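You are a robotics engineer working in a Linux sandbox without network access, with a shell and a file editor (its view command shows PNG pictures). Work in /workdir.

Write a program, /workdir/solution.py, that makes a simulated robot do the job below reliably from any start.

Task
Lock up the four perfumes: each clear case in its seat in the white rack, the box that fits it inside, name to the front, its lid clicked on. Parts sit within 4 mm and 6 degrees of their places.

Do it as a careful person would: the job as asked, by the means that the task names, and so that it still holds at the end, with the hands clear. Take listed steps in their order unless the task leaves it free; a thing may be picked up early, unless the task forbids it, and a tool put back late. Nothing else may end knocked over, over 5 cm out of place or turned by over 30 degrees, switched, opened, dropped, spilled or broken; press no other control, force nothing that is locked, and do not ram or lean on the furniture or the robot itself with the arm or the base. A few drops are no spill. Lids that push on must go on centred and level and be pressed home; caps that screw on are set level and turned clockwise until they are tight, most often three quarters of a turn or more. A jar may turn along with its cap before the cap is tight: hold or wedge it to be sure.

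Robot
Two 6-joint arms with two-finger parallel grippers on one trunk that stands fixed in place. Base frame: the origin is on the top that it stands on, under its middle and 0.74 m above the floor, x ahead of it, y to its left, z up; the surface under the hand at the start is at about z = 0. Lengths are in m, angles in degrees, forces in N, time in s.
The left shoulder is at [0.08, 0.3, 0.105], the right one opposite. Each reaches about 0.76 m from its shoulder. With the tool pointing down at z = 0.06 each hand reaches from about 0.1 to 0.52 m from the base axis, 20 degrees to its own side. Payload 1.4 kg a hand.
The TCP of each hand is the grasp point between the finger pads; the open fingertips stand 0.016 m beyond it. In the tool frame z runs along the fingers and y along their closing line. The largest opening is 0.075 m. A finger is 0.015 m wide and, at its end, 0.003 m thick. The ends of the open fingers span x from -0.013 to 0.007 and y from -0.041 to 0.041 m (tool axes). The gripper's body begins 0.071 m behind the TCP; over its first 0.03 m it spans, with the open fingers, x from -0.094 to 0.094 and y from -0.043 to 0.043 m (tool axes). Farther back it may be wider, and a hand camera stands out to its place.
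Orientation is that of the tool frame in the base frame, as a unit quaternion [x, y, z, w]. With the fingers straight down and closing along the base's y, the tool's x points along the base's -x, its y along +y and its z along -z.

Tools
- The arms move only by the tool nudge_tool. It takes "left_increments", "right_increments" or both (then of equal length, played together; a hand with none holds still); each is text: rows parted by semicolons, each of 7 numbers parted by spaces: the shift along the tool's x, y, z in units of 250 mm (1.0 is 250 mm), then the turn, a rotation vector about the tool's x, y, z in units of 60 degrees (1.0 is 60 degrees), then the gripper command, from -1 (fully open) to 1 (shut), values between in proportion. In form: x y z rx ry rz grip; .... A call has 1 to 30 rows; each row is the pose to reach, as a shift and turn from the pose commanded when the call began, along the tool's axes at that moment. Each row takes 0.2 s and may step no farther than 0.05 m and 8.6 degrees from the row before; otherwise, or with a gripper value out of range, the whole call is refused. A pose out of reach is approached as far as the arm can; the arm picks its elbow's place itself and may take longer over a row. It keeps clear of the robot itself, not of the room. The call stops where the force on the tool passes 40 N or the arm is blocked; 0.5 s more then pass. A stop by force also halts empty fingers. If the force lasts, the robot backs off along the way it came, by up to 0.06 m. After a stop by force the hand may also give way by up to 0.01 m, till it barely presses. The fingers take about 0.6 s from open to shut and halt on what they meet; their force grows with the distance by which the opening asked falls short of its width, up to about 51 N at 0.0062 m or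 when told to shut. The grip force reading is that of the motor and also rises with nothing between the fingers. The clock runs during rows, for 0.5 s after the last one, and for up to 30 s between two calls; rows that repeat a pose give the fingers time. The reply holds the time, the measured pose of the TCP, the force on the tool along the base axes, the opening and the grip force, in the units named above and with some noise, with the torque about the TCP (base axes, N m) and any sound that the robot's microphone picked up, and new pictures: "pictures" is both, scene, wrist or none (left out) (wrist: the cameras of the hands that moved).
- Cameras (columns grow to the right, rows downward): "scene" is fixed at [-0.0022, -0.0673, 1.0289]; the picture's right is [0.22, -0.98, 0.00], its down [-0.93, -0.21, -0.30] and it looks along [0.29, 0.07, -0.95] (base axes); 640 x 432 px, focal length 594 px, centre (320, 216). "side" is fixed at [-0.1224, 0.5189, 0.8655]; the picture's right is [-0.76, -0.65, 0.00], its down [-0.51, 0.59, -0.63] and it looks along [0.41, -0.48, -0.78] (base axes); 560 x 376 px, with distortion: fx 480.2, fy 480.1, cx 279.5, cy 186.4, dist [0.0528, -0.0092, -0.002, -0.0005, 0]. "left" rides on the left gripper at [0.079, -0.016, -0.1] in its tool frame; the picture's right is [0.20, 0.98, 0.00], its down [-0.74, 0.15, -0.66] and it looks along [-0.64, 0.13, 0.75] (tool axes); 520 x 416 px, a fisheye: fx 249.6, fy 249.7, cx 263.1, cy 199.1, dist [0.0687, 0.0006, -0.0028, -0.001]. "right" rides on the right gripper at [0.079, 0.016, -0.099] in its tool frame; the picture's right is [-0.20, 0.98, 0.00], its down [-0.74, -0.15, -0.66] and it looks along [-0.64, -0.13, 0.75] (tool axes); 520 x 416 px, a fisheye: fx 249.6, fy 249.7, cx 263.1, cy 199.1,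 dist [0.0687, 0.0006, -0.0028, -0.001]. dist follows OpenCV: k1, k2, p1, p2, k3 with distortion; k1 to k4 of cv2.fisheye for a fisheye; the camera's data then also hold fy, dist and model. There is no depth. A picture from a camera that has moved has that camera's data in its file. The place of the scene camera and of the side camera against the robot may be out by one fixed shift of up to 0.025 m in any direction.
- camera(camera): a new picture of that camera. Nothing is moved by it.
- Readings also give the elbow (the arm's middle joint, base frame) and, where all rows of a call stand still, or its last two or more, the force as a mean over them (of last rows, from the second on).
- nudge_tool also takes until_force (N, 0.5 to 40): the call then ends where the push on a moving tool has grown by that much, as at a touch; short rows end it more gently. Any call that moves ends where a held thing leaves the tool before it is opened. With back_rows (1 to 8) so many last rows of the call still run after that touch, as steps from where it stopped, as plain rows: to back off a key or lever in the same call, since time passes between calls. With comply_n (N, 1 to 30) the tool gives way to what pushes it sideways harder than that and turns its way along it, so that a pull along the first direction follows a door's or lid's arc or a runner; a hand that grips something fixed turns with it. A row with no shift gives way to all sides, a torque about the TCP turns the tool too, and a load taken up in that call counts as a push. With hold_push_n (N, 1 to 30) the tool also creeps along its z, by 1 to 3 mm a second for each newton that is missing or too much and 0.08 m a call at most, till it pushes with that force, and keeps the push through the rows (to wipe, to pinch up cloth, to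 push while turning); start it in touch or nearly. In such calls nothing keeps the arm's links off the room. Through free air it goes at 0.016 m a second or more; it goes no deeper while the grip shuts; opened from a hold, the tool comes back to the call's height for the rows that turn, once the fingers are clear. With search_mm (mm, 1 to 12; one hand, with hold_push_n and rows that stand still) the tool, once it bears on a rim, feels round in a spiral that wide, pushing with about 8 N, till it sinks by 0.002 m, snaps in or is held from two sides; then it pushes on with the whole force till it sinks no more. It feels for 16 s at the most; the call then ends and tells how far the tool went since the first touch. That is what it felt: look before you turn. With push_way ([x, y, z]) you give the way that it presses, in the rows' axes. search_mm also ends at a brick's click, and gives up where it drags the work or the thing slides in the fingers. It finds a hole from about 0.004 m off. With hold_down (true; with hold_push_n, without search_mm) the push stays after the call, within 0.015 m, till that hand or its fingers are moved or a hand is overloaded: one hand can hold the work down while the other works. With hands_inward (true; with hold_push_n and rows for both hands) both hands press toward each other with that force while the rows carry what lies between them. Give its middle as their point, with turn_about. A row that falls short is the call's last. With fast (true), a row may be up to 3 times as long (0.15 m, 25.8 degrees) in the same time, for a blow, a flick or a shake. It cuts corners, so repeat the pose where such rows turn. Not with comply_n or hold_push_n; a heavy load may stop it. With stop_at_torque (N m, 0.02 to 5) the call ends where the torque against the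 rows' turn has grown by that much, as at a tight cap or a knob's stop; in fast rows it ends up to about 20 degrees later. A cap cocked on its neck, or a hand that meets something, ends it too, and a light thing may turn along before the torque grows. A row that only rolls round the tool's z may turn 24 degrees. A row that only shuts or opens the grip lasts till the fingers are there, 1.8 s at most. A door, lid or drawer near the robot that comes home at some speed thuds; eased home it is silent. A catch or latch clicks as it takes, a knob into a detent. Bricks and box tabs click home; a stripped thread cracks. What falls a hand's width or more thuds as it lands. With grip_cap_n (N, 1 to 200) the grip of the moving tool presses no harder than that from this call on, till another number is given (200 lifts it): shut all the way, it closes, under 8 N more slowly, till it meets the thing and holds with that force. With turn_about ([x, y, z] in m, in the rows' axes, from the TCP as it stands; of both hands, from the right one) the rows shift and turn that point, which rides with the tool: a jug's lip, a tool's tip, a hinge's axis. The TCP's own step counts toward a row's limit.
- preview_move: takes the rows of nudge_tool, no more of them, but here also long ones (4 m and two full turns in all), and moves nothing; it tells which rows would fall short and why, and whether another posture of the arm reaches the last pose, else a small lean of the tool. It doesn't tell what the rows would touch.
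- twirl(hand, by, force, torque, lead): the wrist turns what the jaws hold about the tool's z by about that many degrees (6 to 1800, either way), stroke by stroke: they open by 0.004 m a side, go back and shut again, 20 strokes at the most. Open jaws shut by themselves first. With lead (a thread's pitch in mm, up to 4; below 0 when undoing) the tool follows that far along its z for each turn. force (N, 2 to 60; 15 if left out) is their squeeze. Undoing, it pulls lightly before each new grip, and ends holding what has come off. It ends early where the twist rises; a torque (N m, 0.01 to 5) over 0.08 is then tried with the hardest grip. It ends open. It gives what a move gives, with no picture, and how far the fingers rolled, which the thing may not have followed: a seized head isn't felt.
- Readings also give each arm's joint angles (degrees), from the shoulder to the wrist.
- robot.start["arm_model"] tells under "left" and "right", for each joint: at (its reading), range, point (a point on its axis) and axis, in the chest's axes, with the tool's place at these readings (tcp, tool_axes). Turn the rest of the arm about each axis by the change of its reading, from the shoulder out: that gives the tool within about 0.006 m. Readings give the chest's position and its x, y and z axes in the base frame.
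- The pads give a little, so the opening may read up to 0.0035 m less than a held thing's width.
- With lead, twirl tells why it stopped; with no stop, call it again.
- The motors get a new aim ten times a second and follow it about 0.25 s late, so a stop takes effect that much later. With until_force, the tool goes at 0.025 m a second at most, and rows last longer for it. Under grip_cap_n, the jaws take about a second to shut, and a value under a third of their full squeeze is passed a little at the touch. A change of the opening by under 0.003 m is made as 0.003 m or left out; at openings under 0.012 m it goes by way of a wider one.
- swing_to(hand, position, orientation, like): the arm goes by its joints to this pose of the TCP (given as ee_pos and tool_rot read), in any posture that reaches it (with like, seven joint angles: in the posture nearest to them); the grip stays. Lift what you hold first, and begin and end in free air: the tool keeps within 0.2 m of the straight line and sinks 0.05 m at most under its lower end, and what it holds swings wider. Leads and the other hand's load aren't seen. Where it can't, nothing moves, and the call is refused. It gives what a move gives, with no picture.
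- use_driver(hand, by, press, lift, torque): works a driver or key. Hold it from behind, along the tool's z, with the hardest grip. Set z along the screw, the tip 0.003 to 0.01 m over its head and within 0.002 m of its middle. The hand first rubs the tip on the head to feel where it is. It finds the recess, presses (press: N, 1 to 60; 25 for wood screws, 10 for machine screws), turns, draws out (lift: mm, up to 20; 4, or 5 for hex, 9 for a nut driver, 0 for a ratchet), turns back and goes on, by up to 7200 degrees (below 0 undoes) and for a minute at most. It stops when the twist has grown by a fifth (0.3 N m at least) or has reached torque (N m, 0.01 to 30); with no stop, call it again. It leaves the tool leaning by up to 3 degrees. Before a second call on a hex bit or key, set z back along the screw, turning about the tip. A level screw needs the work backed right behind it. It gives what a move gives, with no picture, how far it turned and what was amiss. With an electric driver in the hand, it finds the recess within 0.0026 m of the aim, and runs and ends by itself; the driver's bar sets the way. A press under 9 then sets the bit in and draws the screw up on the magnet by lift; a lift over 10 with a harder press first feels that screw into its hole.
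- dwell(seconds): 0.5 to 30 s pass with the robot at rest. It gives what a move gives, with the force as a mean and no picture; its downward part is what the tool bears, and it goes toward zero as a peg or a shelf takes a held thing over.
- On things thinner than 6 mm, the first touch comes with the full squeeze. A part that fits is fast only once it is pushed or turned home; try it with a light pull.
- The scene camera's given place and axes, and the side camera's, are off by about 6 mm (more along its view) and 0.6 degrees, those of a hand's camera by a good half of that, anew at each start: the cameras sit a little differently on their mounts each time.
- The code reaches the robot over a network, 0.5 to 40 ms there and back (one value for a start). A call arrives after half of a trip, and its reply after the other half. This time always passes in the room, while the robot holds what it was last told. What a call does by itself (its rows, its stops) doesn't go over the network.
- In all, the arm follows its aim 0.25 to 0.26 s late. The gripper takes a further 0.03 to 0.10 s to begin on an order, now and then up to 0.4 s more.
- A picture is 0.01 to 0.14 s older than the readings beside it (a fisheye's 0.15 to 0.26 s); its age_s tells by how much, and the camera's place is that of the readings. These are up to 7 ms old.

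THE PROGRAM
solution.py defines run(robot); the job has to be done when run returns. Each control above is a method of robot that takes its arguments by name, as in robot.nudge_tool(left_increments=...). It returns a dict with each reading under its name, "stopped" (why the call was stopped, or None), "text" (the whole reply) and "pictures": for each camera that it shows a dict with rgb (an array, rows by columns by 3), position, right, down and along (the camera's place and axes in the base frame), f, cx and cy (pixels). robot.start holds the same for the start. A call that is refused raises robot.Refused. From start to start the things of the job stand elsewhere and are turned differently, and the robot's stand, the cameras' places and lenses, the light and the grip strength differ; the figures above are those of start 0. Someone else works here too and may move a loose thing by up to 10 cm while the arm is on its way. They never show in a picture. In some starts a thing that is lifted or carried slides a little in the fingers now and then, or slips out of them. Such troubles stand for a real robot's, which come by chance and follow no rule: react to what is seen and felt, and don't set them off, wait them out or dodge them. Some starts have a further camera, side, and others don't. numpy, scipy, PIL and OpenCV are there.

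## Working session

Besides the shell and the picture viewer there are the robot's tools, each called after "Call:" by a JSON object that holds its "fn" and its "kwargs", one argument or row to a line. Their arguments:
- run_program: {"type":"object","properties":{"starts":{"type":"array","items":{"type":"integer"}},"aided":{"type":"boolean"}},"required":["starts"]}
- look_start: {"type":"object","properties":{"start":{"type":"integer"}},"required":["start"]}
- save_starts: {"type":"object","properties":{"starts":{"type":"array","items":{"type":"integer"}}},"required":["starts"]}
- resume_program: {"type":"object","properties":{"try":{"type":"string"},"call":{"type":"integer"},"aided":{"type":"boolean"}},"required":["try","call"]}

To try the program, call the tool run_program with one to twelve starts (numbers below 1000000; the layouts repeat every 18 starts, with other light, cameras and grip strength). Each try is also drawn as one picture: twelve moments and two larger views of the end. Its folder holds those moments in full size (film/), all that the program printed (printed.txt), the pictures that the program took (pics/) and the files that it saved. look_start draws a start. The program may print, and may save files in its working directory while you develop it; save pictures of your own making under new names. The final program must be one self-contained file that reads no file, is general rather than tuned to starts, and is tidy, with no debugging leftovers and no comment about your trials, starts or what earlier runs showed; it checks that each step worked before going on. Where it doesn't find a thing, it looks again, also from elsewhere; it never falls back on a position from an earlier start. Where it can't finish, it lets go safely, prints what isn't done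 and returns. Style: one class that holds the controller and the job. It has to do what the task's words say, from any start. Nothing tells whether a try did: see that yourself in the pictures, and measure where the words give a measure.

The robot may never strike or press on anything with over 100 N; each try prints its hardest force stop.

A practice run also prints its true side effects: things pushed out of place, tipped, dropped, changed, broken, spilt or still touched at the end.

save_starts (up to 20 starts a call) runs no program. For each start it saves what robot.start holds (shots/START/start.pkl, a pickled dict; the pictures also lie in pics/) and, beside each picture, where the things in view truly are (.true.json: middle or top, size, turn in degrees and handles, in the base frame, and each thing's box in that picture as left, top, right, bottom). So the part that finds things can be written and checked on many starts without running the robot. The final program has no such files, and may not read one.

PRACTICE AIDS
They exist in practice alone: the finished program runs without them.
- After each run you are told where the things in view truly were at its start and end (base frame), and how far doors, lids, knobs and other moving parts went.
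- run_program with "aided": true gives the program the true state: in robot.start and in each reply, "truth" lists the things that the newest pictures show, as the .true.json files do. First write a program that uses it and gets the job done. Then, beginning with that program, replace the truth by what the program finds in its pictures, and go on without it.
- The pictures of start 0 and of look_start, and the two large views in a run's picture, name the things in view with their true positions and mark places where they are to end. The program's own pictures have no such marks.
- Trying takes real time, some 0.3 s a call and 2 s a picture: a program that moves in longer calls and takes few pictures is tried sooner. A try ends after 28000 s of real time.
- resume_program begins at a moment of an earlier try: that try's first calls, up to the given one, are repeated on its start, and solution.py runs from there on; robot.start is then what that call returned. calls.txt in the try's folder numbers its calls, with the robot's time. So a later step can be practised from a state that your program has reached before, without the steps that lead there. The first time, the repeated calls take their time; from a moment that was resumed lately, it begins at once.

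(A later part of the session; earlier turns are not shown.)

Call:
{"fn": "run_program", "kwargs": {
  "starts": [7001,7002,7003,7004,7005,7006,7007,7008,7009,7010,7011,7012],
  "aided": false
}}

```text
start 7001: the program ran to its end; ended at 972 s after 411 calls; force stops 0; side effects: none; picture: runs/047_start7001/film.png
truly, at the start (base frame, m): perfume rack middle [0.419, -0.048, 0.011], turned -94.0 degrees; tall security case middle [0.262, 0.27, 0.054], turned -77.0 degrees; perfume box middle [0.415, -0.286, 0.059], turned 157.0 degrees; slim security case middle [0.454, 0.189, 0.046], turned 129.0 degrees; perfume box middle [0.252, -0.287, 0.051], turned 160.0 degrees; broad security case middle [0.573, 0.275, 0.038], turned -73.0 degrees; perfume box middle [0.322, -0.278, 0.043], turned -81.0 degrees; squat security case middle [0.333, 0.208, 0.03], turned -89.0 degrees; perfume box middle [0.443, -0.383, 0.035], turned -72.0 degrees; tall case lid middle [0.282, -0.15, 0.015], turned -166.0 degrees; slim case lid middle [0.263, -0.038, 0.015], turned -72.0 degrees; broad case lid middle [0.183, -0.16, 0.015], turned -94.0 degrees; squat case lid middle [0.211, 0.109, 0.015], turned -63.0 degrees; buff tester bottle middle [0.43, 0.44, 0.037], turned -99.0 degrees; bottle pump middle [0.33, 0.453, 0.052], turned -90.0 degrees; pump holder middle [0.33, 0.485, 0.028], turned -90.0 degrees
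truly, at the end (base frame, m): perfume rack middle [0.419, -0.048, 0.011], turned -94.0 degrees; tall security case middle [0.429, 0.095, 0.062], turned -95.0 degrees; perfume box middle [0.428, 0.096, 0.071], turned -94.0 degrees; slim security case middle [0.423, 0.019, 0.054], turned 86.0 degrees; perfume box middle [0.422, 0.02, 0.063], turned -94.0 degrees; broad security case middle [0.418, -0.07, 0.046], turned -94.0 degrees; perfume box middle [0.417, -0.071, 0.055], turned -94.0 degrees; squat security case middle [0.409, -0.173, 0.038], turned -94.0 degrees; perfume box middle [0.407, -0.173, 0.047], turned -94.0 degrees; tall case lid middle [0.429, 0.095, 0.124], turned -95.0 degrees; slim case lid middle [0.423, 0.019, 0.108], turned -94.0 degrees; broad case lid middle [0.418, -0.07, 0.092], turned -94.0 degrees; squat case lid middle [0.409, -0.173, 0.076], turned -94.0 degrees; bottle pump middle [0.33, 0.453, 0.052], turned -90.0 degrees; bottle pump middle [0.33, 0.517, 0.052], turned -90.0 degrees; pump holder middle [0.33, 0.485, 0.028], turned -90.0 degrees

start 7002: the program ran to its end; ended at 782 s after 339 calls; force stops 0; side effects: none; picture: runs/047_start7002/film.png
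truly, at the start (base frame, m): perfume rack middle [0.378, 0.047, 0.011], turned -101.0 degrees; tall security case middle [0.288, 0.419, 0.054], turned 110.0 degrees; perfume box middle [0.446, -0.171, 0.059], turned -89.0 degrees; slim security case middle [0.433, 0.321, 0.046], turned -64.0 degrees; perfume box middle [0.235, -0.284, 0.051], turned -92.0 degrees; broad security case middle [0.387, 0.428, 0.038], turned 127.0 degrees; perfume box middle [0.299, -0.204, 0.043], turned -117.0 degrees; squat security case middle [0.301, 0.297, 0.03], turned -81.0 degrees; perfume box middle [0.485, -0.266, 0.035], turned -111.0 degrees; tall case lid middle [0.257, -0.033, 0.015], turned -81.0 degrees; slim case lid middle [0.206, 0.164, 0.015], turned -86.0 degrees; broad case lid middle [0.125, -0.11, 0.015], turned -76.0 degrees; squat case lid middle [0.103, 0.087, 0.015], turned -78.0 degrees; buff tester bottle middle [0.38, 0.54, 0.037], turned -99.0 degrees; bottle pump middle [0.28, 0.553, 0.052], turned -90.0 degrees; perfume rack leaflet middle [0.579, 0.06, 0.133], turned -90.0 degrees
truly, at the end (base frame, m): perfume rack middle [0.378, 0.047, 0.011], turned -101.0 degrees; tall security case middle [0.404, 0.188, 0.062], turned 80.0 degrees; perfume box middle [0.402, 0.188, 0.071], turned -100.0 degrees; slim security case middle [0.39, 0.111, 0.054], turned -100.0 degrees; perfume box middle [0.388, 0.112, 0.063], turned -100.0 degrees; broad security case middle [0.375, 0.024, 0.046], turned 79.0 degrees; perfume box middle [0.374, 0.025, 0.055], turned -101.0 degrees; squat security case middle [0.355, -0.076, 0.038], turned 79.0 degrees; perfume box middle [0.354, -0.075, 0.047], turned -101.0 degrees; tall case lid middle [0.404, 0.188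, 0.124], turned -101.0 degrees; slim case lid middle [0.39, 0.111, 0.108], turned -100.0 degrees; broad case lid middle [0.375, 0.024, 0.092], turned -101.0 degrees; squat case lid middle [0.355, -0.076, 0.076], turned -101.0 degrees; bottle pump middle [0.28, 0.553, 0.052], turned -90.0 degrees; buff tester bottle middle [0.38, 0.54, 0.037], turned -99.0 degrees; pump holder middle [0.28, 0.585, 0.028], turned -90.0 degrees

start 7003: the program ran to its end; ended at 901 s after 388 calls; force stops 0; side effects: none; picture: runs/047_start7003/film.png
truly, at the start (base frame, m): perfume rack middle [0.422, -0.052, 0.011], turned -89.0 degrees; tall security case middle [0.24, 0.304, 0.054], turned -62.0 degrees; perfume box middle [0.417, -0.3, 0.059], turned -101.0 degrees; slim security case middle [0.424, 0.177, 0.046], turned 25.0 degrees; perfume box middle [0.373, -0.405, 0.051], turned -174.0 degrees; broad security case middle [0.339, 0.285, 0.038], turned -172.0 degrees; perfume box middle [0.349, -0.294, 0.043], turned -109.0 degrees; squat security case middle [0.344, 0.203, 0.03], turned -90.0 degrees; perfume box middle [0.489, -0.411, 0.035], turned -125.0 degrees; tall case lid middle [0.29, -0.114, 0.015], turned -116.0 degrees; slim case lid middle [0.256, 0.009, 0.015], turned -130.0 degrees; broad case lid middle [0.166, -0.142, 0.015], turned 43.0 degrees; squat case lid middle [0.145, 0.069, 0.015], turned 66.0 degrees; buff tester bottle middle [0.43, 0.44, 0.037], turned -99.0 degrees; bottle pump middle [0.33, 0.453, 0.052], turned -90.0 degrees; pump holder middle [0.33, 0.485, 0.028], turned -90.0 degrees
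truly, at the end (base frame, m): perfume rack middle [0.422, -0.052, 0.011], turned -89.0 degrees; tall security case middle [0.417, 0.092, 0.062], turned -89.0 degrees; perfume box middle [0.416, 0.092, 0.071], turned -89.0 degrees; slim security case middle [0.419, 0.013, 0.054], turned -88.0 degrees; perfume box middle [0.42, 0.014, 0.063], turned -88.0 degrees; broad security case middle [0.422, -0.076, 0.046], turned 91.0 degrees; perfume box middle [0.421, -0.078, 0.055], turned -89.0 degrees; squat security case middle [0.424, -0.177, 0.038], turned 92.0 degrees; perfume box middle [0.424, -0.177, 0.047], turned -89.0 degrees; tall case lid middle [0.417, 0.092, 0.124], turned -89.0 degrees; slim case lid middle [0.419, 0.013, 0.108], turned -88.0 degrees; broad case lid middle [0.422, -0.076, 0.092], turned -88.0 degrees; squat case lid middle [0.424, -0.177, 0.076], turned 92.0 degrees; bottle pump middle [0.33, 0.453, 0.052], turned -90.0 degrees; bottle pump middle [0.33, 0.517, 0.052], turned -90.0 degrees; pump holder middle [0.33, 0.485, 0.028], turned -90.0 degrees
squat box: it slipped out of the fingers

start 7004: the program ran to its end; ended at 841 s after 359 calls; force stops 0; side effects: none; picture: runs/047_start7004/film.png
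truly, at the start (base frame, m): perfume rack middle [0.412, -0.052, 0.011], turned -89.0 degrees; tall security case middle [0.339, 0.332, 0.054], turned -86.0 degrees; perfume box middle [0.489, -0.3, 0.059], turned 157.0 degrees; slim security case middle [0.426, 0.216, 0.046], turned 102.0 degrees; perfume box middle [0.283, -0.367, 0.051], turned -62.0 degrees; broad security case middle [0.478, 0.301, 0.038], turned -98.0 degrees; perfume box middle [0.361, -0.295, 0.043], turned 75.0 degrees; squat security case middle [0.354, 0.2, 0.03], turned -95.0 degrees; perfume box middle [0.363, -0.434, 0.035], turned -124.0 degrees; tall case lid middle [0.229, -0.102, 0.015], turned -95.0 degrees; slim case lid middle [0.271, 0.066, 0.015], turned -123.0 degrees; broad case lid middle [0.303, -0.197, 0.015], turned -122.0 degrees; squat case lid middle [0.246, 0.177, 0.015], turned 62.0 degrees; buff tester bottle middle [0.43, 0.44, 0.037], turned -99.0 degrees; bottle pump middle [0.33, 0.453, 0.052], turned -90.0 degrees; pump holder middle [0.33, 0.485, 0.028], turned -90.0 degrees
truly, at the end (base frame, m): perfume rack middle [0.412, -0.052, 0.011], turned -89.0 degrees; tall security case middle [0.41, 0.091, 0.062], turned -89.0 degrees; perfume box middle [0.408, 0.093, 0.071], turned -89.0 degrees; slim security case middle [0.412, 0.013, 0.054], turned 91.0 degrees; perfume box middle [0.412, 0.015, 0.063], turned -89.0 degrees; broad security case middle [0.413, -0.076, 0.046], turned 91.0 degrees; perfume box middle [0.414, -0.075, 0.055], turned -88.0 degrees; squat security case middle [0.413, -0.176, 0.038], turned -89.0 degrees; perfume box middle [0.413, -0.176, 0.047], turned -89.0 degrees; tall case lid middle [0.41, 0.091, 0.124], turned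 -90.0 degrees; slim case lid middle [0.412, 0.013, 0.108], turned -88.0 degrees; broad case lid middle [0.413, -0.076, 0.092], turned -89.0 degrees; squat case lid middle [0.413, -0.176, 0.076], turned 91.0 degrees; bottle pump middle [0.33, 0.453, 0.052], turned -90.0 degrees; bottle pump middle [0.33, 0.517, 0.052], turned -90.0 degrees; pump holder middle [0.33, 0.485, 0.028], turned -90.0 degrees
tall lid: it is not where it should be

start 7005: the program ran to its end; ended at 883 s after 398 calls; force stops 0; side effects: none; picture: runs/047_start7005/film.png
truly, at the start (base frame, m): perfume rack middle [0.41, 0.005, 0.011], turned -81.0 degrees; tall security case middle [0.22, 0.275, 0.054], turned -69.0 degrees; perfume box middle [0.534, -0.23, 0.059], turned -81.0 degrees; slim security case middle [0.476, 0.251, 0.046], turned -59.0 degrees; perfume box middle [0.375, -0.31, 0.051], turned -69.0 degrees; broad security case middle [0.456, 0.343, 0.038], turned -55.0 degrees; perfume box middle [0.342, -0.229, 0.043], turned -66.0 degrees; squat security case middle [0.361, 0.253, 0.03], turned -83.0 degrees; perfume box middle [0.477, -0.232, 0.035], turned -83.0 degrees; tall case lid middle [0.285, -0.107, 0.015], turned -91.0 degrees; slim case lid middle [0.281, -0.001, 0.015], turned -124.0 degrees; broad case lid middle [0.145, -0.019, 0.015], turned -56.0 degrees; squat case lid middle [0.206, 0.165, 0.015], turned -76.0 degrees; buff tester bottle middle [0.43, 0.49, 0.037], turned -99.0 degrees; bottle pump middle [0.33, 0.503, 0.052], turned -90.0 degrees; pump holder middle [0.33, 0.535, 0.028], turned -90.0 degrees
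truly, at the end (base frame, m): perfume rack middle [0.41, 0.005, 0.011], turned -81.0 degrees; tall security case middle [0.387, 0.147, 0.062], turned -81.0 degrees; perfume box middle [0.385, 0.148, 0.071], turned -81.0 degrees; slim security case middle [0.4, 0.07, 0.054], turned -82.0 degrees; perfume box middle [0.399, 0.07, 0.063], turned -82.0 degrees; broad security case middle [0.413, -0.017, 0.046], turned -81.0 degrees; perfume box middle [0.412, -0.018, 0.055], turned -81.0 degrees; squat security case middle [0.429, -0.119, 0.038], turned -81.0 degrees; perfume box middle [0.428, -0.12, 0.047], turned -80.0 degrees; tall case lid middle [0.387, 0.147, 0.124], turned -81.0 degrees; slim case lid middle [0.4, 0.07, 0.108], turned 98.0 degrees; broad case lid middle [0.413, -0.017, 0.092], turned -81.0 degrees; squat case lid middle [0.429, -0.119, 0.076], turned -80.0 degrees; bottle pump middle [0.33, 0.503, 0.052], turned -90.0 degrees; pump holder middle [0.33, 0.535, 0.028], turned -90.0 degrees; buff tester bottle middle [0.43, 0.49, 0.037], turned -99.0 degrees
squat box: the fingers do not pass

start 7006: the program ran to its end; ended at 939 s after 408 calls; force stops 0; side effects: none; picture: runs/047_start7006/film.png
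truly, at the start (base frame, m): perfume rack middle [0.393, -0.001, 0.011], turned -92.0 degrees; tall security case middle [0.268, 0.252, 0.054], turned 96.0 degrees; perfume box middle [0.485, -0.225, 0.059], turned -79.0 degrees; slim security case middle [0.441, 0.237, 0.046], turned -93.0 degrees; perfume box middle [0.273, -0.347, 0.051], turned 4.0 degrees; broad security case middle [0.427, 0.368, 0.038], turned -88.0 degrees; perfume box middle [0.315, -0.263, 0.043], turned -68.0 degrees; squat security case middle [0.363, 0.255, 0.03], turned -106.0 degrees; perfume box middle [0.525, -0.346, 0.035], turned -66.0 degrees; tall case lid middle [0.279, -0.033, 0.015], turned -87.0 degrees; slim case lid middle [0.286, 0.056, 0.015], turned -100.0 degrees; broad case lid middle [0.175, -0.006, 0.015], turned -60.0 degrees; squat case lid middle [0.25, 0.159, 0.015], turned -73.0 degrees; buff tester bottle middle [0.43, 0.49, 0.037], turned -99.0 degrees; bottle pump middle [0.33, 0.503, 0.052], turned -90.0 degrees; pump holder middle [0.33, 0.535, 0.028], turned -90.0 degrees
truly, at the end (base frame, m): perfume rack middle [0.393, -0.001, 0.011], turned -92.0 degrees; tall security case middle [0.397, 0.142, 0.062], turned 89.0 degrees; perfume box middle [0.395, 0.143, 0.071], turned -91.0 degrees; slim security case middle [0.394, 0.065, 0.054], turned -92.0 degrees; perfume box middle [0.392, 0.066, 0.063], turned -91.0 degrees; broad security case middle [0.391, -0.023, 0.046], turned 89.0 degrees; perfume box middle [0.391, -0.022, 0.055], turned -90.0 degrees; squat security case middle [0.388, -0.125, 0.038], turned -92.0 degrees; perfume box middle [0.389, -0.125, 0.047], turned -92.0 degrees; tall case lid middle [0.397, 0.142, 0.124], turned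 -91.0 degrees; slim case lid middle [0.394, 0.065, 0.108], turned -92.0 degrees; broad case lid middle [0.391, -0.023, 0.092], turned -91.0 degrees; squat case lid middle [0.388, -0.125, 0.076], turned -91.0 degrees; bottle pump middle [0.33, 0.503, 0.052], turned -90.0 degrees; bottle pump middle [0.33, 0.567, 0.052], turned -90.0 degrees; pump holder middle [0.33, 0.535, 0.028], turned -90.0 degrees
squat case: it is not where it should be

start 7007: the program ran to its end; ended at 794 s after 351 calls; force stops 0; side effects: none; picture: runs/047_start7007/film.png
truly, at the start (base frame, m): perfume rack middle [0.375, 0.032, 0.011], turned -87.0 degrees; tall security case middle [0.265, 0.336, 0.054], turned -90.0 degrees; perfume box middle [0.424, -0.184, 0.059], turned -93.0 degrees; slim security case middle [0.5, 0.324, 0.046], turned -101.0 degrees; perfume box middle [0.245, -0.203, 0.051], turned -94.0 degrees; broad security case middle [0.308, 0.438, 0.038], turned -99.0 degrees; perfume box middle [0.337, -0.225, 0.043], turned -44.0 degrees; squat security case middle [0.363, 0.278, 0.03], turned -98.0 degrees; perfume box middle [0.577, -0.221, 0.035], turned 21.0 degrees; tall case lid middle [0.268, 0.008, 0.015], turned -89.0 degrees; slim case lid middle [0.228, 0.081, 0.015], turned 12.0 degrees; broad case lid middle [0.23, -0.078, 0.015], turned -115.0 degrees; squat case lid middle [0.201, 0.206, 0.015], turned -89.0 degrees; buff tester bottle middle [0.43, 0.54, 0.037], turned -99.0 degrees; bottle pump middle [0.33, 0.553, 0.052], turned -90.0 degrees; perfume rack leaflet middle [0.61, 0.061, 0.133], turned -93.0 degrees
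truly, at the end (base frame, m): perfume rack middle [0.375, 0.032, 0.011], turned -87.0 degrees; tall security case middle [0.368, 0.175, 0.062], turned -88.0 degrees; perfume box middle [0.366, 0.174, 0.071], turned -88.0 degrees; slim security case middle [0.372, 0.097, 0.054], turned -89.0 degrees; perfume box middle [0.372, 0.096, 0.063], turned -90.0 degrees; broad security case middle [0.375, 0.01, 0.046], turned 93.0 degrees; perfume box middle [0.374, 0.009, 0.055], turned -87.0 degrees; squat security case middle [0.379, -0.093, 0.038], turned 93.0 degrees; perfume box middle [0.378, -0.092, 0.047], turned -87.0 degrees; tall case lid middle [0.368, 0.175, 0.124], turned -89.0 degrees; slim case lid middle [0.372, 0.097, 0.108], turned -90.0 degrees; broad case lid middle [0.375, 0.01, 0.092], turned -87.0 degrees; squat case lid middle [0.379, -0.093, 0.076], turned -87.0 degrees; bottle pump middle [0.33, 0.553, 0.052], turned -90.0 degrees; pump holder middle [0.33, 0.585, 0.028], turned -90.0 degrees; bottle pump middle [0.33, 0.617, 0.052], turned -90.0 degrees

start 7008: the program ran to its end; ended at 869 s after 370 calls; force stops 0; side effects: none; picture: runs/047_start7008/film.png
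truly, at the start (base frame, m): perfume rack middle [0.394, 0.021, 0.011], turned -89.0 degrees; tall security case middle [0.255, 0.348, 0.054], turned 57.0 degrees; perfume box middle [0.492, -0.213, 0.059], turned -32.0 degrees; slim security case middle [0.419, 0.252, 0.046], turned -92.0 degrees; perfume box middle [0.374, -0.333, 0.051], turned 15.0 degrees; broad security case middle [0.52, 0.377, 0.038], turned -117.0 degrees; perfume box middle [0.253, -0.26, 0.043], turned -52.0 degrees; squat security case middle [0.329, 0.261, 0.03], turned -156.0 degrees; perfume box middle [0.56, -0.341, 0.035], turned -73.0 degrees; tall case lid middle [0.256, -0.07, 0.015], turned -85.0 degrees; slim case lid middle [0.285, 0.02, 0.015], turned -121.0 degrees; broad case lid middle [0.269, -0.162, 0.015], turned 6.0 degrees; squat case lid middle [0.276, 0.152, 0.015], turned -135.0 degrees; buff tester bottle middle [0.43, 0.49, 0.037], turned -99.0 degrees; bottle pump middle [0.33, 0.503, 0.052], turned -90.0 degrees; pump holder middle [0.33, 0.535, 0.028], turned -90.0 degrees
truly, at the end (base frame, m): perfume rack middle [0.394, 0.021, 0.011], turned -89.0 degrees; tall security case middle [0.39, 0.164, 0.062], turned 90.0 degrees; perfume box middle [0.389, 0.165, 0.071], turned -90.0 degrees; slim security case middle [0.392, 0.086, 0.054], turned -89.0 degrees; perfume box middle [0.39, 0.086, 0.063], turned -88.0 degrees; broad security case middle [0.394, -0.002, 0.046], turned 91.0 degrees; perfume box middle [0.395, -0.002, 0.055], turned -89.0 degrees; squat security case middle [0.396, -0.104, 0.038], turned 91.0 degrees; perfume box middle [0.394, -0.103, 0.047], turned -89.0 degrees; tall case lid middle [0.39, 0.164, 0.124], turned -90.0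 degrees; slim case lid middle [0.392, 0.086, 0.108], turned -88.0 degrees; broad case lid middle [0.394, -0.002, 0.092], turned 91.0 degrees; squat case lid middle [0.395, -0.104, 0.076], turned -88.0 degrees; bottle pump middle [0.33, 0.503, 0.052], turned -90.0 degrees; bottle pump middle [0.33, 0.567, 0.052], turned -90.0 degrees; pump holder middle [0.33, 0.535, 0.028], turned -90.0 degrees

start 7009: the program ran to its end; ended at 808 s after 364 calls; force stops 0; side effects: none; picture: runs/047_start7009/film.png
truly, at the start (base frame, m): perfume rack middle [0.406, -0.047, 0.011], turned -95.0 degrees; tall security case middle [0.297, 0.306, 0.054], turned 53.0 degrees; perfume box middle [0.451, -0.294, 0.059], turned -86.0 degrees; slim security case middle [0.44, 0.203, 0.046], turned -103.0 degrees; perfume box middle [0.381, -0.396, 0.051], turned -101.0 degrees; broad security case middle [0.382, 0.357, 0.038], turned -120.0 degrees; perfume box middle [0.345, -0.305, 0.043], turned -67.0 degrees; squat security case middle [0.363, 0.211, 0.03], turned -93.0 degrees; perfume box middle [0.543, -0.344, 0.035], turned -146.0 degrees; tall case lid middle [0.29, -0.144, 0.015], turned 152.0 degrees; slim case lid middle [0.297, -0.028, 0.015], turned -105.0 degrees; broad case lid middle [0.173, -0.104, 0.015], turned -101.0 degrees; squat case lid middle [0.27, 0.123, 0.015], turned -93.0 degrees; buff tester bottle middle [0.43, 0.44, 0.037], turned -99.0 degrees; bottle pump middle [0.33, 0.453, 0.052], turned -90.0 degrees; pump holder middle [0.33, 0.485, 0.028], turned -90.0 degrees
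truly, at the end (base frame, m): perfume rack middle [0.406, -0.047, 0.011], turned -95.0 degrees; tall security case middle [0.42, 0.094, 0.062], turned 84.0 degrees; perfume box middle [0.419, 0.096, 0.071], turned -97.0 degrees; slim security case middle [0.412, 0.019, 0.054], turned -95.0 degrees; perfume box middle [0.413, 0.018, 0.063], turned -96.0 degrees; broad security case middle [0.403, -0.071, 0.046], turned 85.0 degrees; perfume box middle [0.403, -0.071, 0.055], turned -94.0 degrees; squat security case middle [0.394, -0.171, 0.038], turned -95.0 degrees; perfume box middle [0.395, -0.17, 0.047], turned -95.0 degrees; tall case lid middle [0.42, 0.094, 0.124], turned -96.0 degrees; slim case lid middle [0.412, 0.019, 0.108], turned -95.0 degrees; broad case lid middle [0.403, -0.071, 0.092], turned -95.0 degrees; squat case lid middle [0.394, -0.171, 0.076], turned -95.0 degrees; bottle pump middle [0.33, 0.453, 0.052], turned -90.0 degrees; bottle pump middle [0.33, 0.517, 0.052], turned -90.0 degrees; pump holder middle [0.33, 0.485, 0.028], turned -90.0 degrees

start 7010: the program ran to its end; ended at 928 s after 396 calls; force stops 0; side effects: none; picture: runs/047_start7010/film.png
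truly, at the start (base frame, m): perfume rack middle [0.423, -0.042, 0.011], turned -90.0 degrees; tall security case middle [0.286, 0.316, 0.054], turned -164.0 degrees; perfume box middle [0.421, -0.293, 0.059], turned 81.0 degrees; slim security case middle [0.516, 0.209, 0.046], turned -80.0 degrees; perfume box middle [0.263, -0.35, 0.051], turned -100.0 degrees; broad security case middle [0.366, 0.309, 0.038], turned -80.0 degrees; perfume box middle [0.324, -0.298, 0.043], turned 88.0 degrees; squat security case middle [0.341, 0.185, 0.03], turned -95.0 degrees; perfume box middle [0.559, -0.351, 0.035], turned -79.0 degrees; tall case lid middle [0.261, -0.097, 0.015], turned -61.0 degrees; slim case lid middle [0.329, 0.067, 0.015], turned -110.0 degrees; broad case lid middle [0.301, -0.191, 0.015], turned -54.0 degrees; squat case lid middle [0.157, 0.011, 0.015], turned -86.0 degrees; buff tester bottle middle [0.43, 0.44, 0.037], turned -99.0 degrees; bottle pump middle [0.33, 0.453, 0.052], turned -90.0 degrees; pump holder middle [0.33, 0.485, 0.028], turned -90.0 degrees
truly, at the end (base frame, m): perfume rack middle [0.423, -0.042, 0.011], turned -90.0 degrees; tall security case middle [0.423, 0.102, 0.062], turned 90.0 degrees; perfume box middle [0.421, 0.101, 0.071], turned -90.0 degrees; slim security case middle [0.423, 0.025, 0.054], turned -90.0 degrees; perfume box middle [0.424, 0.026, 0.063], turned -90.0 degrees; broad security case middle [0.423, -0.065, 0.046], turned 90.0 degrees; perfume box middle [0.421, -0.064, 0.055], turned -90.0 degrees; squat security case middle [0.423, -0.166, 0.038], turned 90.0 degrees; perfume box middle [0.421, -0.165, 0.047], turned -90.0 degrees; tall case lid middle [0.423, 0.102, 0.124], turned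 -90.0 degrees; slim case lid middle [0.423, 0.025, 0.108], turned -90.0 degrees; broad case lid middle [0.423, -0.065, 0.092], turned 89.0 degrees; squat case lid middle [0.423, -0.166, 0.076], turned -89.0 degrees; bottle pump middle [0.33, 0.453, 0.052], turned -90.0 degrees; bottle pump middle [0.33, 0.517, 0.052], turned -90.0 degrees; pump holder middle [0.33, 0.485, 0.028], turned -90.0 degrees
squat lid: it is not where it should be

start 7011: the program ran to its end; ended at 967 s after 409 calls; force stops 0; side effects: none; picture: runs/047_start7011/film.png
truly, at the start (base frame, m): perfume rack middle [0.343, 0.094, 0.011], turned -90.0 degrees; tall security case middle [0.225, 0.465, 0.054], turned -81.0 degrees; perfume box middle [0.377, -0.131, 0.059], turned -148.0 degrees; slim security case middle [0.49, 0.366, 0.046], turned -78.0 degrees; perfume box middle [0.164, -0.191, 0.051], turned 137.0 degrees; broad security case middle [0.393, 0.417, 0.038], turned -74.0 degrees; perfume box middle [0.29, -0.181, 0.043], turned -104.0 degrees; squat security case middle [0.312, 0.349, 0.03], turned -95.0 degrees; perfume box middle [0.264, -0.27, 0.035], turned -148.0 degrees; tall case lid middle [0.234, 0.006, 0.015], turned 56.0 degrees; slim case lid middle [0.232, 0.171, 0.015], turned 128.0 degrees; broad case lid middle [0.101, 0.077, 0.015], turned -89.0 degrees; squat case lid middle [0.148, 0.189, 0.015], turned -94.0 degrees; perfume rack leaflet middle [0.538, 0.093, 0.133], turned -92.0 degrees; buff tester bottle middle [0.38, 0.59, 0.037], turned -99.0 degrees; bottle pump middle [0.28, 0.603, 0.052], turned -90.0 degrees
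truly, at the end (base frame, m): perfume rack middle [0.343, 0.094, 0.011], turned -90.0 degrees; tall security case middle [0.343, 0.237, 0.062], turned -90.0 degrees; perfume box middle [0.342, 0.235, 0.071], turned -90.0 degrees; slim security case middle [0.344, 0.159, 0.054], turned -90.0 degrees; perfume box middle [0.344, 0.16, 0.063], turned -89.0 degrees; broad security case middle [0.343, 0.07, 0.046], turned 90.0 degrees; perfume box middle [0.345, 0.069, 0.055], turned -90.0 degrees; squat security case middle [0.343, -0.031, 0.038], turned 90.0 degrees; perfume box middle [0.342, -0.031, 0.047], turned -90.0 degrees; tall case lid middle [0.343, 0.237, 0.124], turned 89.0 degrees; slim case lid middle [0.344, 0.159, 0.108], turned 90.0 degrees; broad case lid middle [0.343, 0.07, 0.092], turned -89.0 degrees; squat case lid middle [0.343, -0.031, 0.076], turned -90.0 degrees; bottle pump middle [0.28, 0.603, 0.052], turned -90.0 degrees; buff tester bottle middle [0.38, 0.59, 0.037], turned -99.0 degrees; pump holder middle [0.28, 0.635, 0.028], turned -90.0 degrees
slim case: it slipped out of the fingers
broad box: it has slid in the fingers

start 7012: the program ran to its end; ended at 800 s after 344 calls; force stops 0; side effects: none; picture: runs/047_start7012/film.png
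truly, at the start (base frame, m): perfume rack middle [0.371, 0.032, 0.011], turned -94.0 degrees; tall security case middle [0.161, 0.403, 0.054], turned -89.0 degrees; perfume box middle [0.4, -0.195, 0.059], turned -99.0 degrees; slim security case middle [0.383, 0.271, 0.046], turned -77.0 degrees; perfume box middle [0.189, -0.229, 0.051], turned -11.0 degrees; broad security case middle [0.301, 0.312, 0.038], turned -89.0 degrees; perfume box middle [0.315, -0.217, 0.043], turned -72.0 degrees; squat security case middle [0.2, 0.317, 0.03], turned -80.0 degrees; perfume box middle [0.491, -0.299, 0.035], turned 128.0 degrees; tall case lid middle [0.241, -0.071, 0.015], turned -74.0 degrees; slim case lid middle [0.229, 0.196, 0.015], turned -128.0 degrees; broad case lid middle [0.124, -0.048, 0.015], turned -73.0 degrees; squat case lid middle [0.123, 0.095, 0.015], turned 138.0 degrees; perfume rack leaflet middle [0.571, 0.12, 0.133], turned -87.0 degrees; buff tester bottle middle [0.38, 0.54, 0.037], turned -99.0 degrees; bottle pump middle [0.28, 0.553, 0.052], turned -90.0 degrees
truly, at the end (base frame, m): perfume rack middle [0.371, 0.032, 0.011], turned -94.0 degrees; tall security case middle [0.379, 0.175, 0.062], turned -93.0 degrees; perfume box middle [0.378, 0.175, 0.071], turned -93.0 degrees; slim security case middle [0.375, 0.098, 0.054], turned -94.0 degrees; perfume box middle [0.373, 0.099, 0.063], turned -94.0 degrees; broad security case middle [0.369, 0.008, 0.046], turned 87.0 degrees; perfume box middle [0.369, 0.008, 0.055], turned -93.0 degrees; squat security case middle [0.363, -0.092, 0.038], turned 87.0 degrees; perfume box middle [0.364, -0.091, 0.047], turned -93.0 degrees; tall case lid middle [0.379, 0.175, 0.124],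 turned -93.0 degrees; slim case lid middle [0.375, 0.098, 0.108], turned -94.0 degrees; broad case lid middle [0.369, 0.008, 0.092], turned -92.0 degrees; squat case lid middle [0.363, -0.092, 0.076], turned 87.0 degrees; bottle pump middle [0.28, 0.553, 0.052], turned -90.0 degrees; buff tester bottle middle [0.38, 0.54, 0.037], turned -99.0 degrees; pump holder middle [0.28, 0.585, 0.028], turned -90.0 degrees
```

```bash
cd /workdir && for r in runs/045_start570 runs/046_start593 runs/047_start7012; do cmp solution.py $r/solution.py && echo "same as $r"; done; grep -n "open(\|pickle\|truth\|import \|print(" solution.py; grep -n "#" solution.py | grep -v -- "-----" | sed 's/.*#/#/' ; echo; cat runs/04[567]_start*/printed.txt | sed 's/^[^:]*: //' | sort | uniq -c | sort -rn; grep -l "slipped" runs/04[567]_start*/printed.txt; grep -il "thud" runs/04[567]_start*/calls.txt | wc -l
```

```text
same as runs/045_start570
same as runs/046_start593
same as runs/047_start7012
7:from types import SimpleNamespace
9:import cv2
10:import numpy as np
11:from scipy.ndimage import gaussian_filter
12:from scipy.optimize import least_squares
13:from scipy.spatial.transform import Rotation
1809:            print(f"{getattr(arguments[0], 'name', step.__name__)}: {trouble}")
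1824:                print(f'Not done: the {thing.name} is not in its place.')
# The parts, from the tall set to the squat one.
# What the parts look like.
# how far corners seem cut: pixels, m
# The arms.
# toward the camera and across its view
# how far the hand stands off from a thing before and after gripping it
# setbacks for a thing, tries at the whole job, seconds
# The robot's stand and the arms' feet: (x, y, size).
# a wall seen aslant dims the lower ring
# it got there as it was held
# the fingertips may brush the table at a stop
# too near the shoulder; the lens is wide enough to aim farther out
# its foot trails sideways on the long way down; the last stretch makes up for that
# it is then set down on the table
# what was given up may be easier now that the rest is done

     16 it has slid in the fingers
     12 it is not where it should be
      7 it slipped out of the fingers
      3 it sticks
      1 the fingers do not pass
      1 no place to look from
      1 it does not go in
runs/045_start574/printed.txt
runs/045_start579/printed.txt
runs/046_start588/printed.txt
runs/046_start590/printed.txt
runs/047_start7003/printed.txt
runs/047_start7011/printed.txt
0
```

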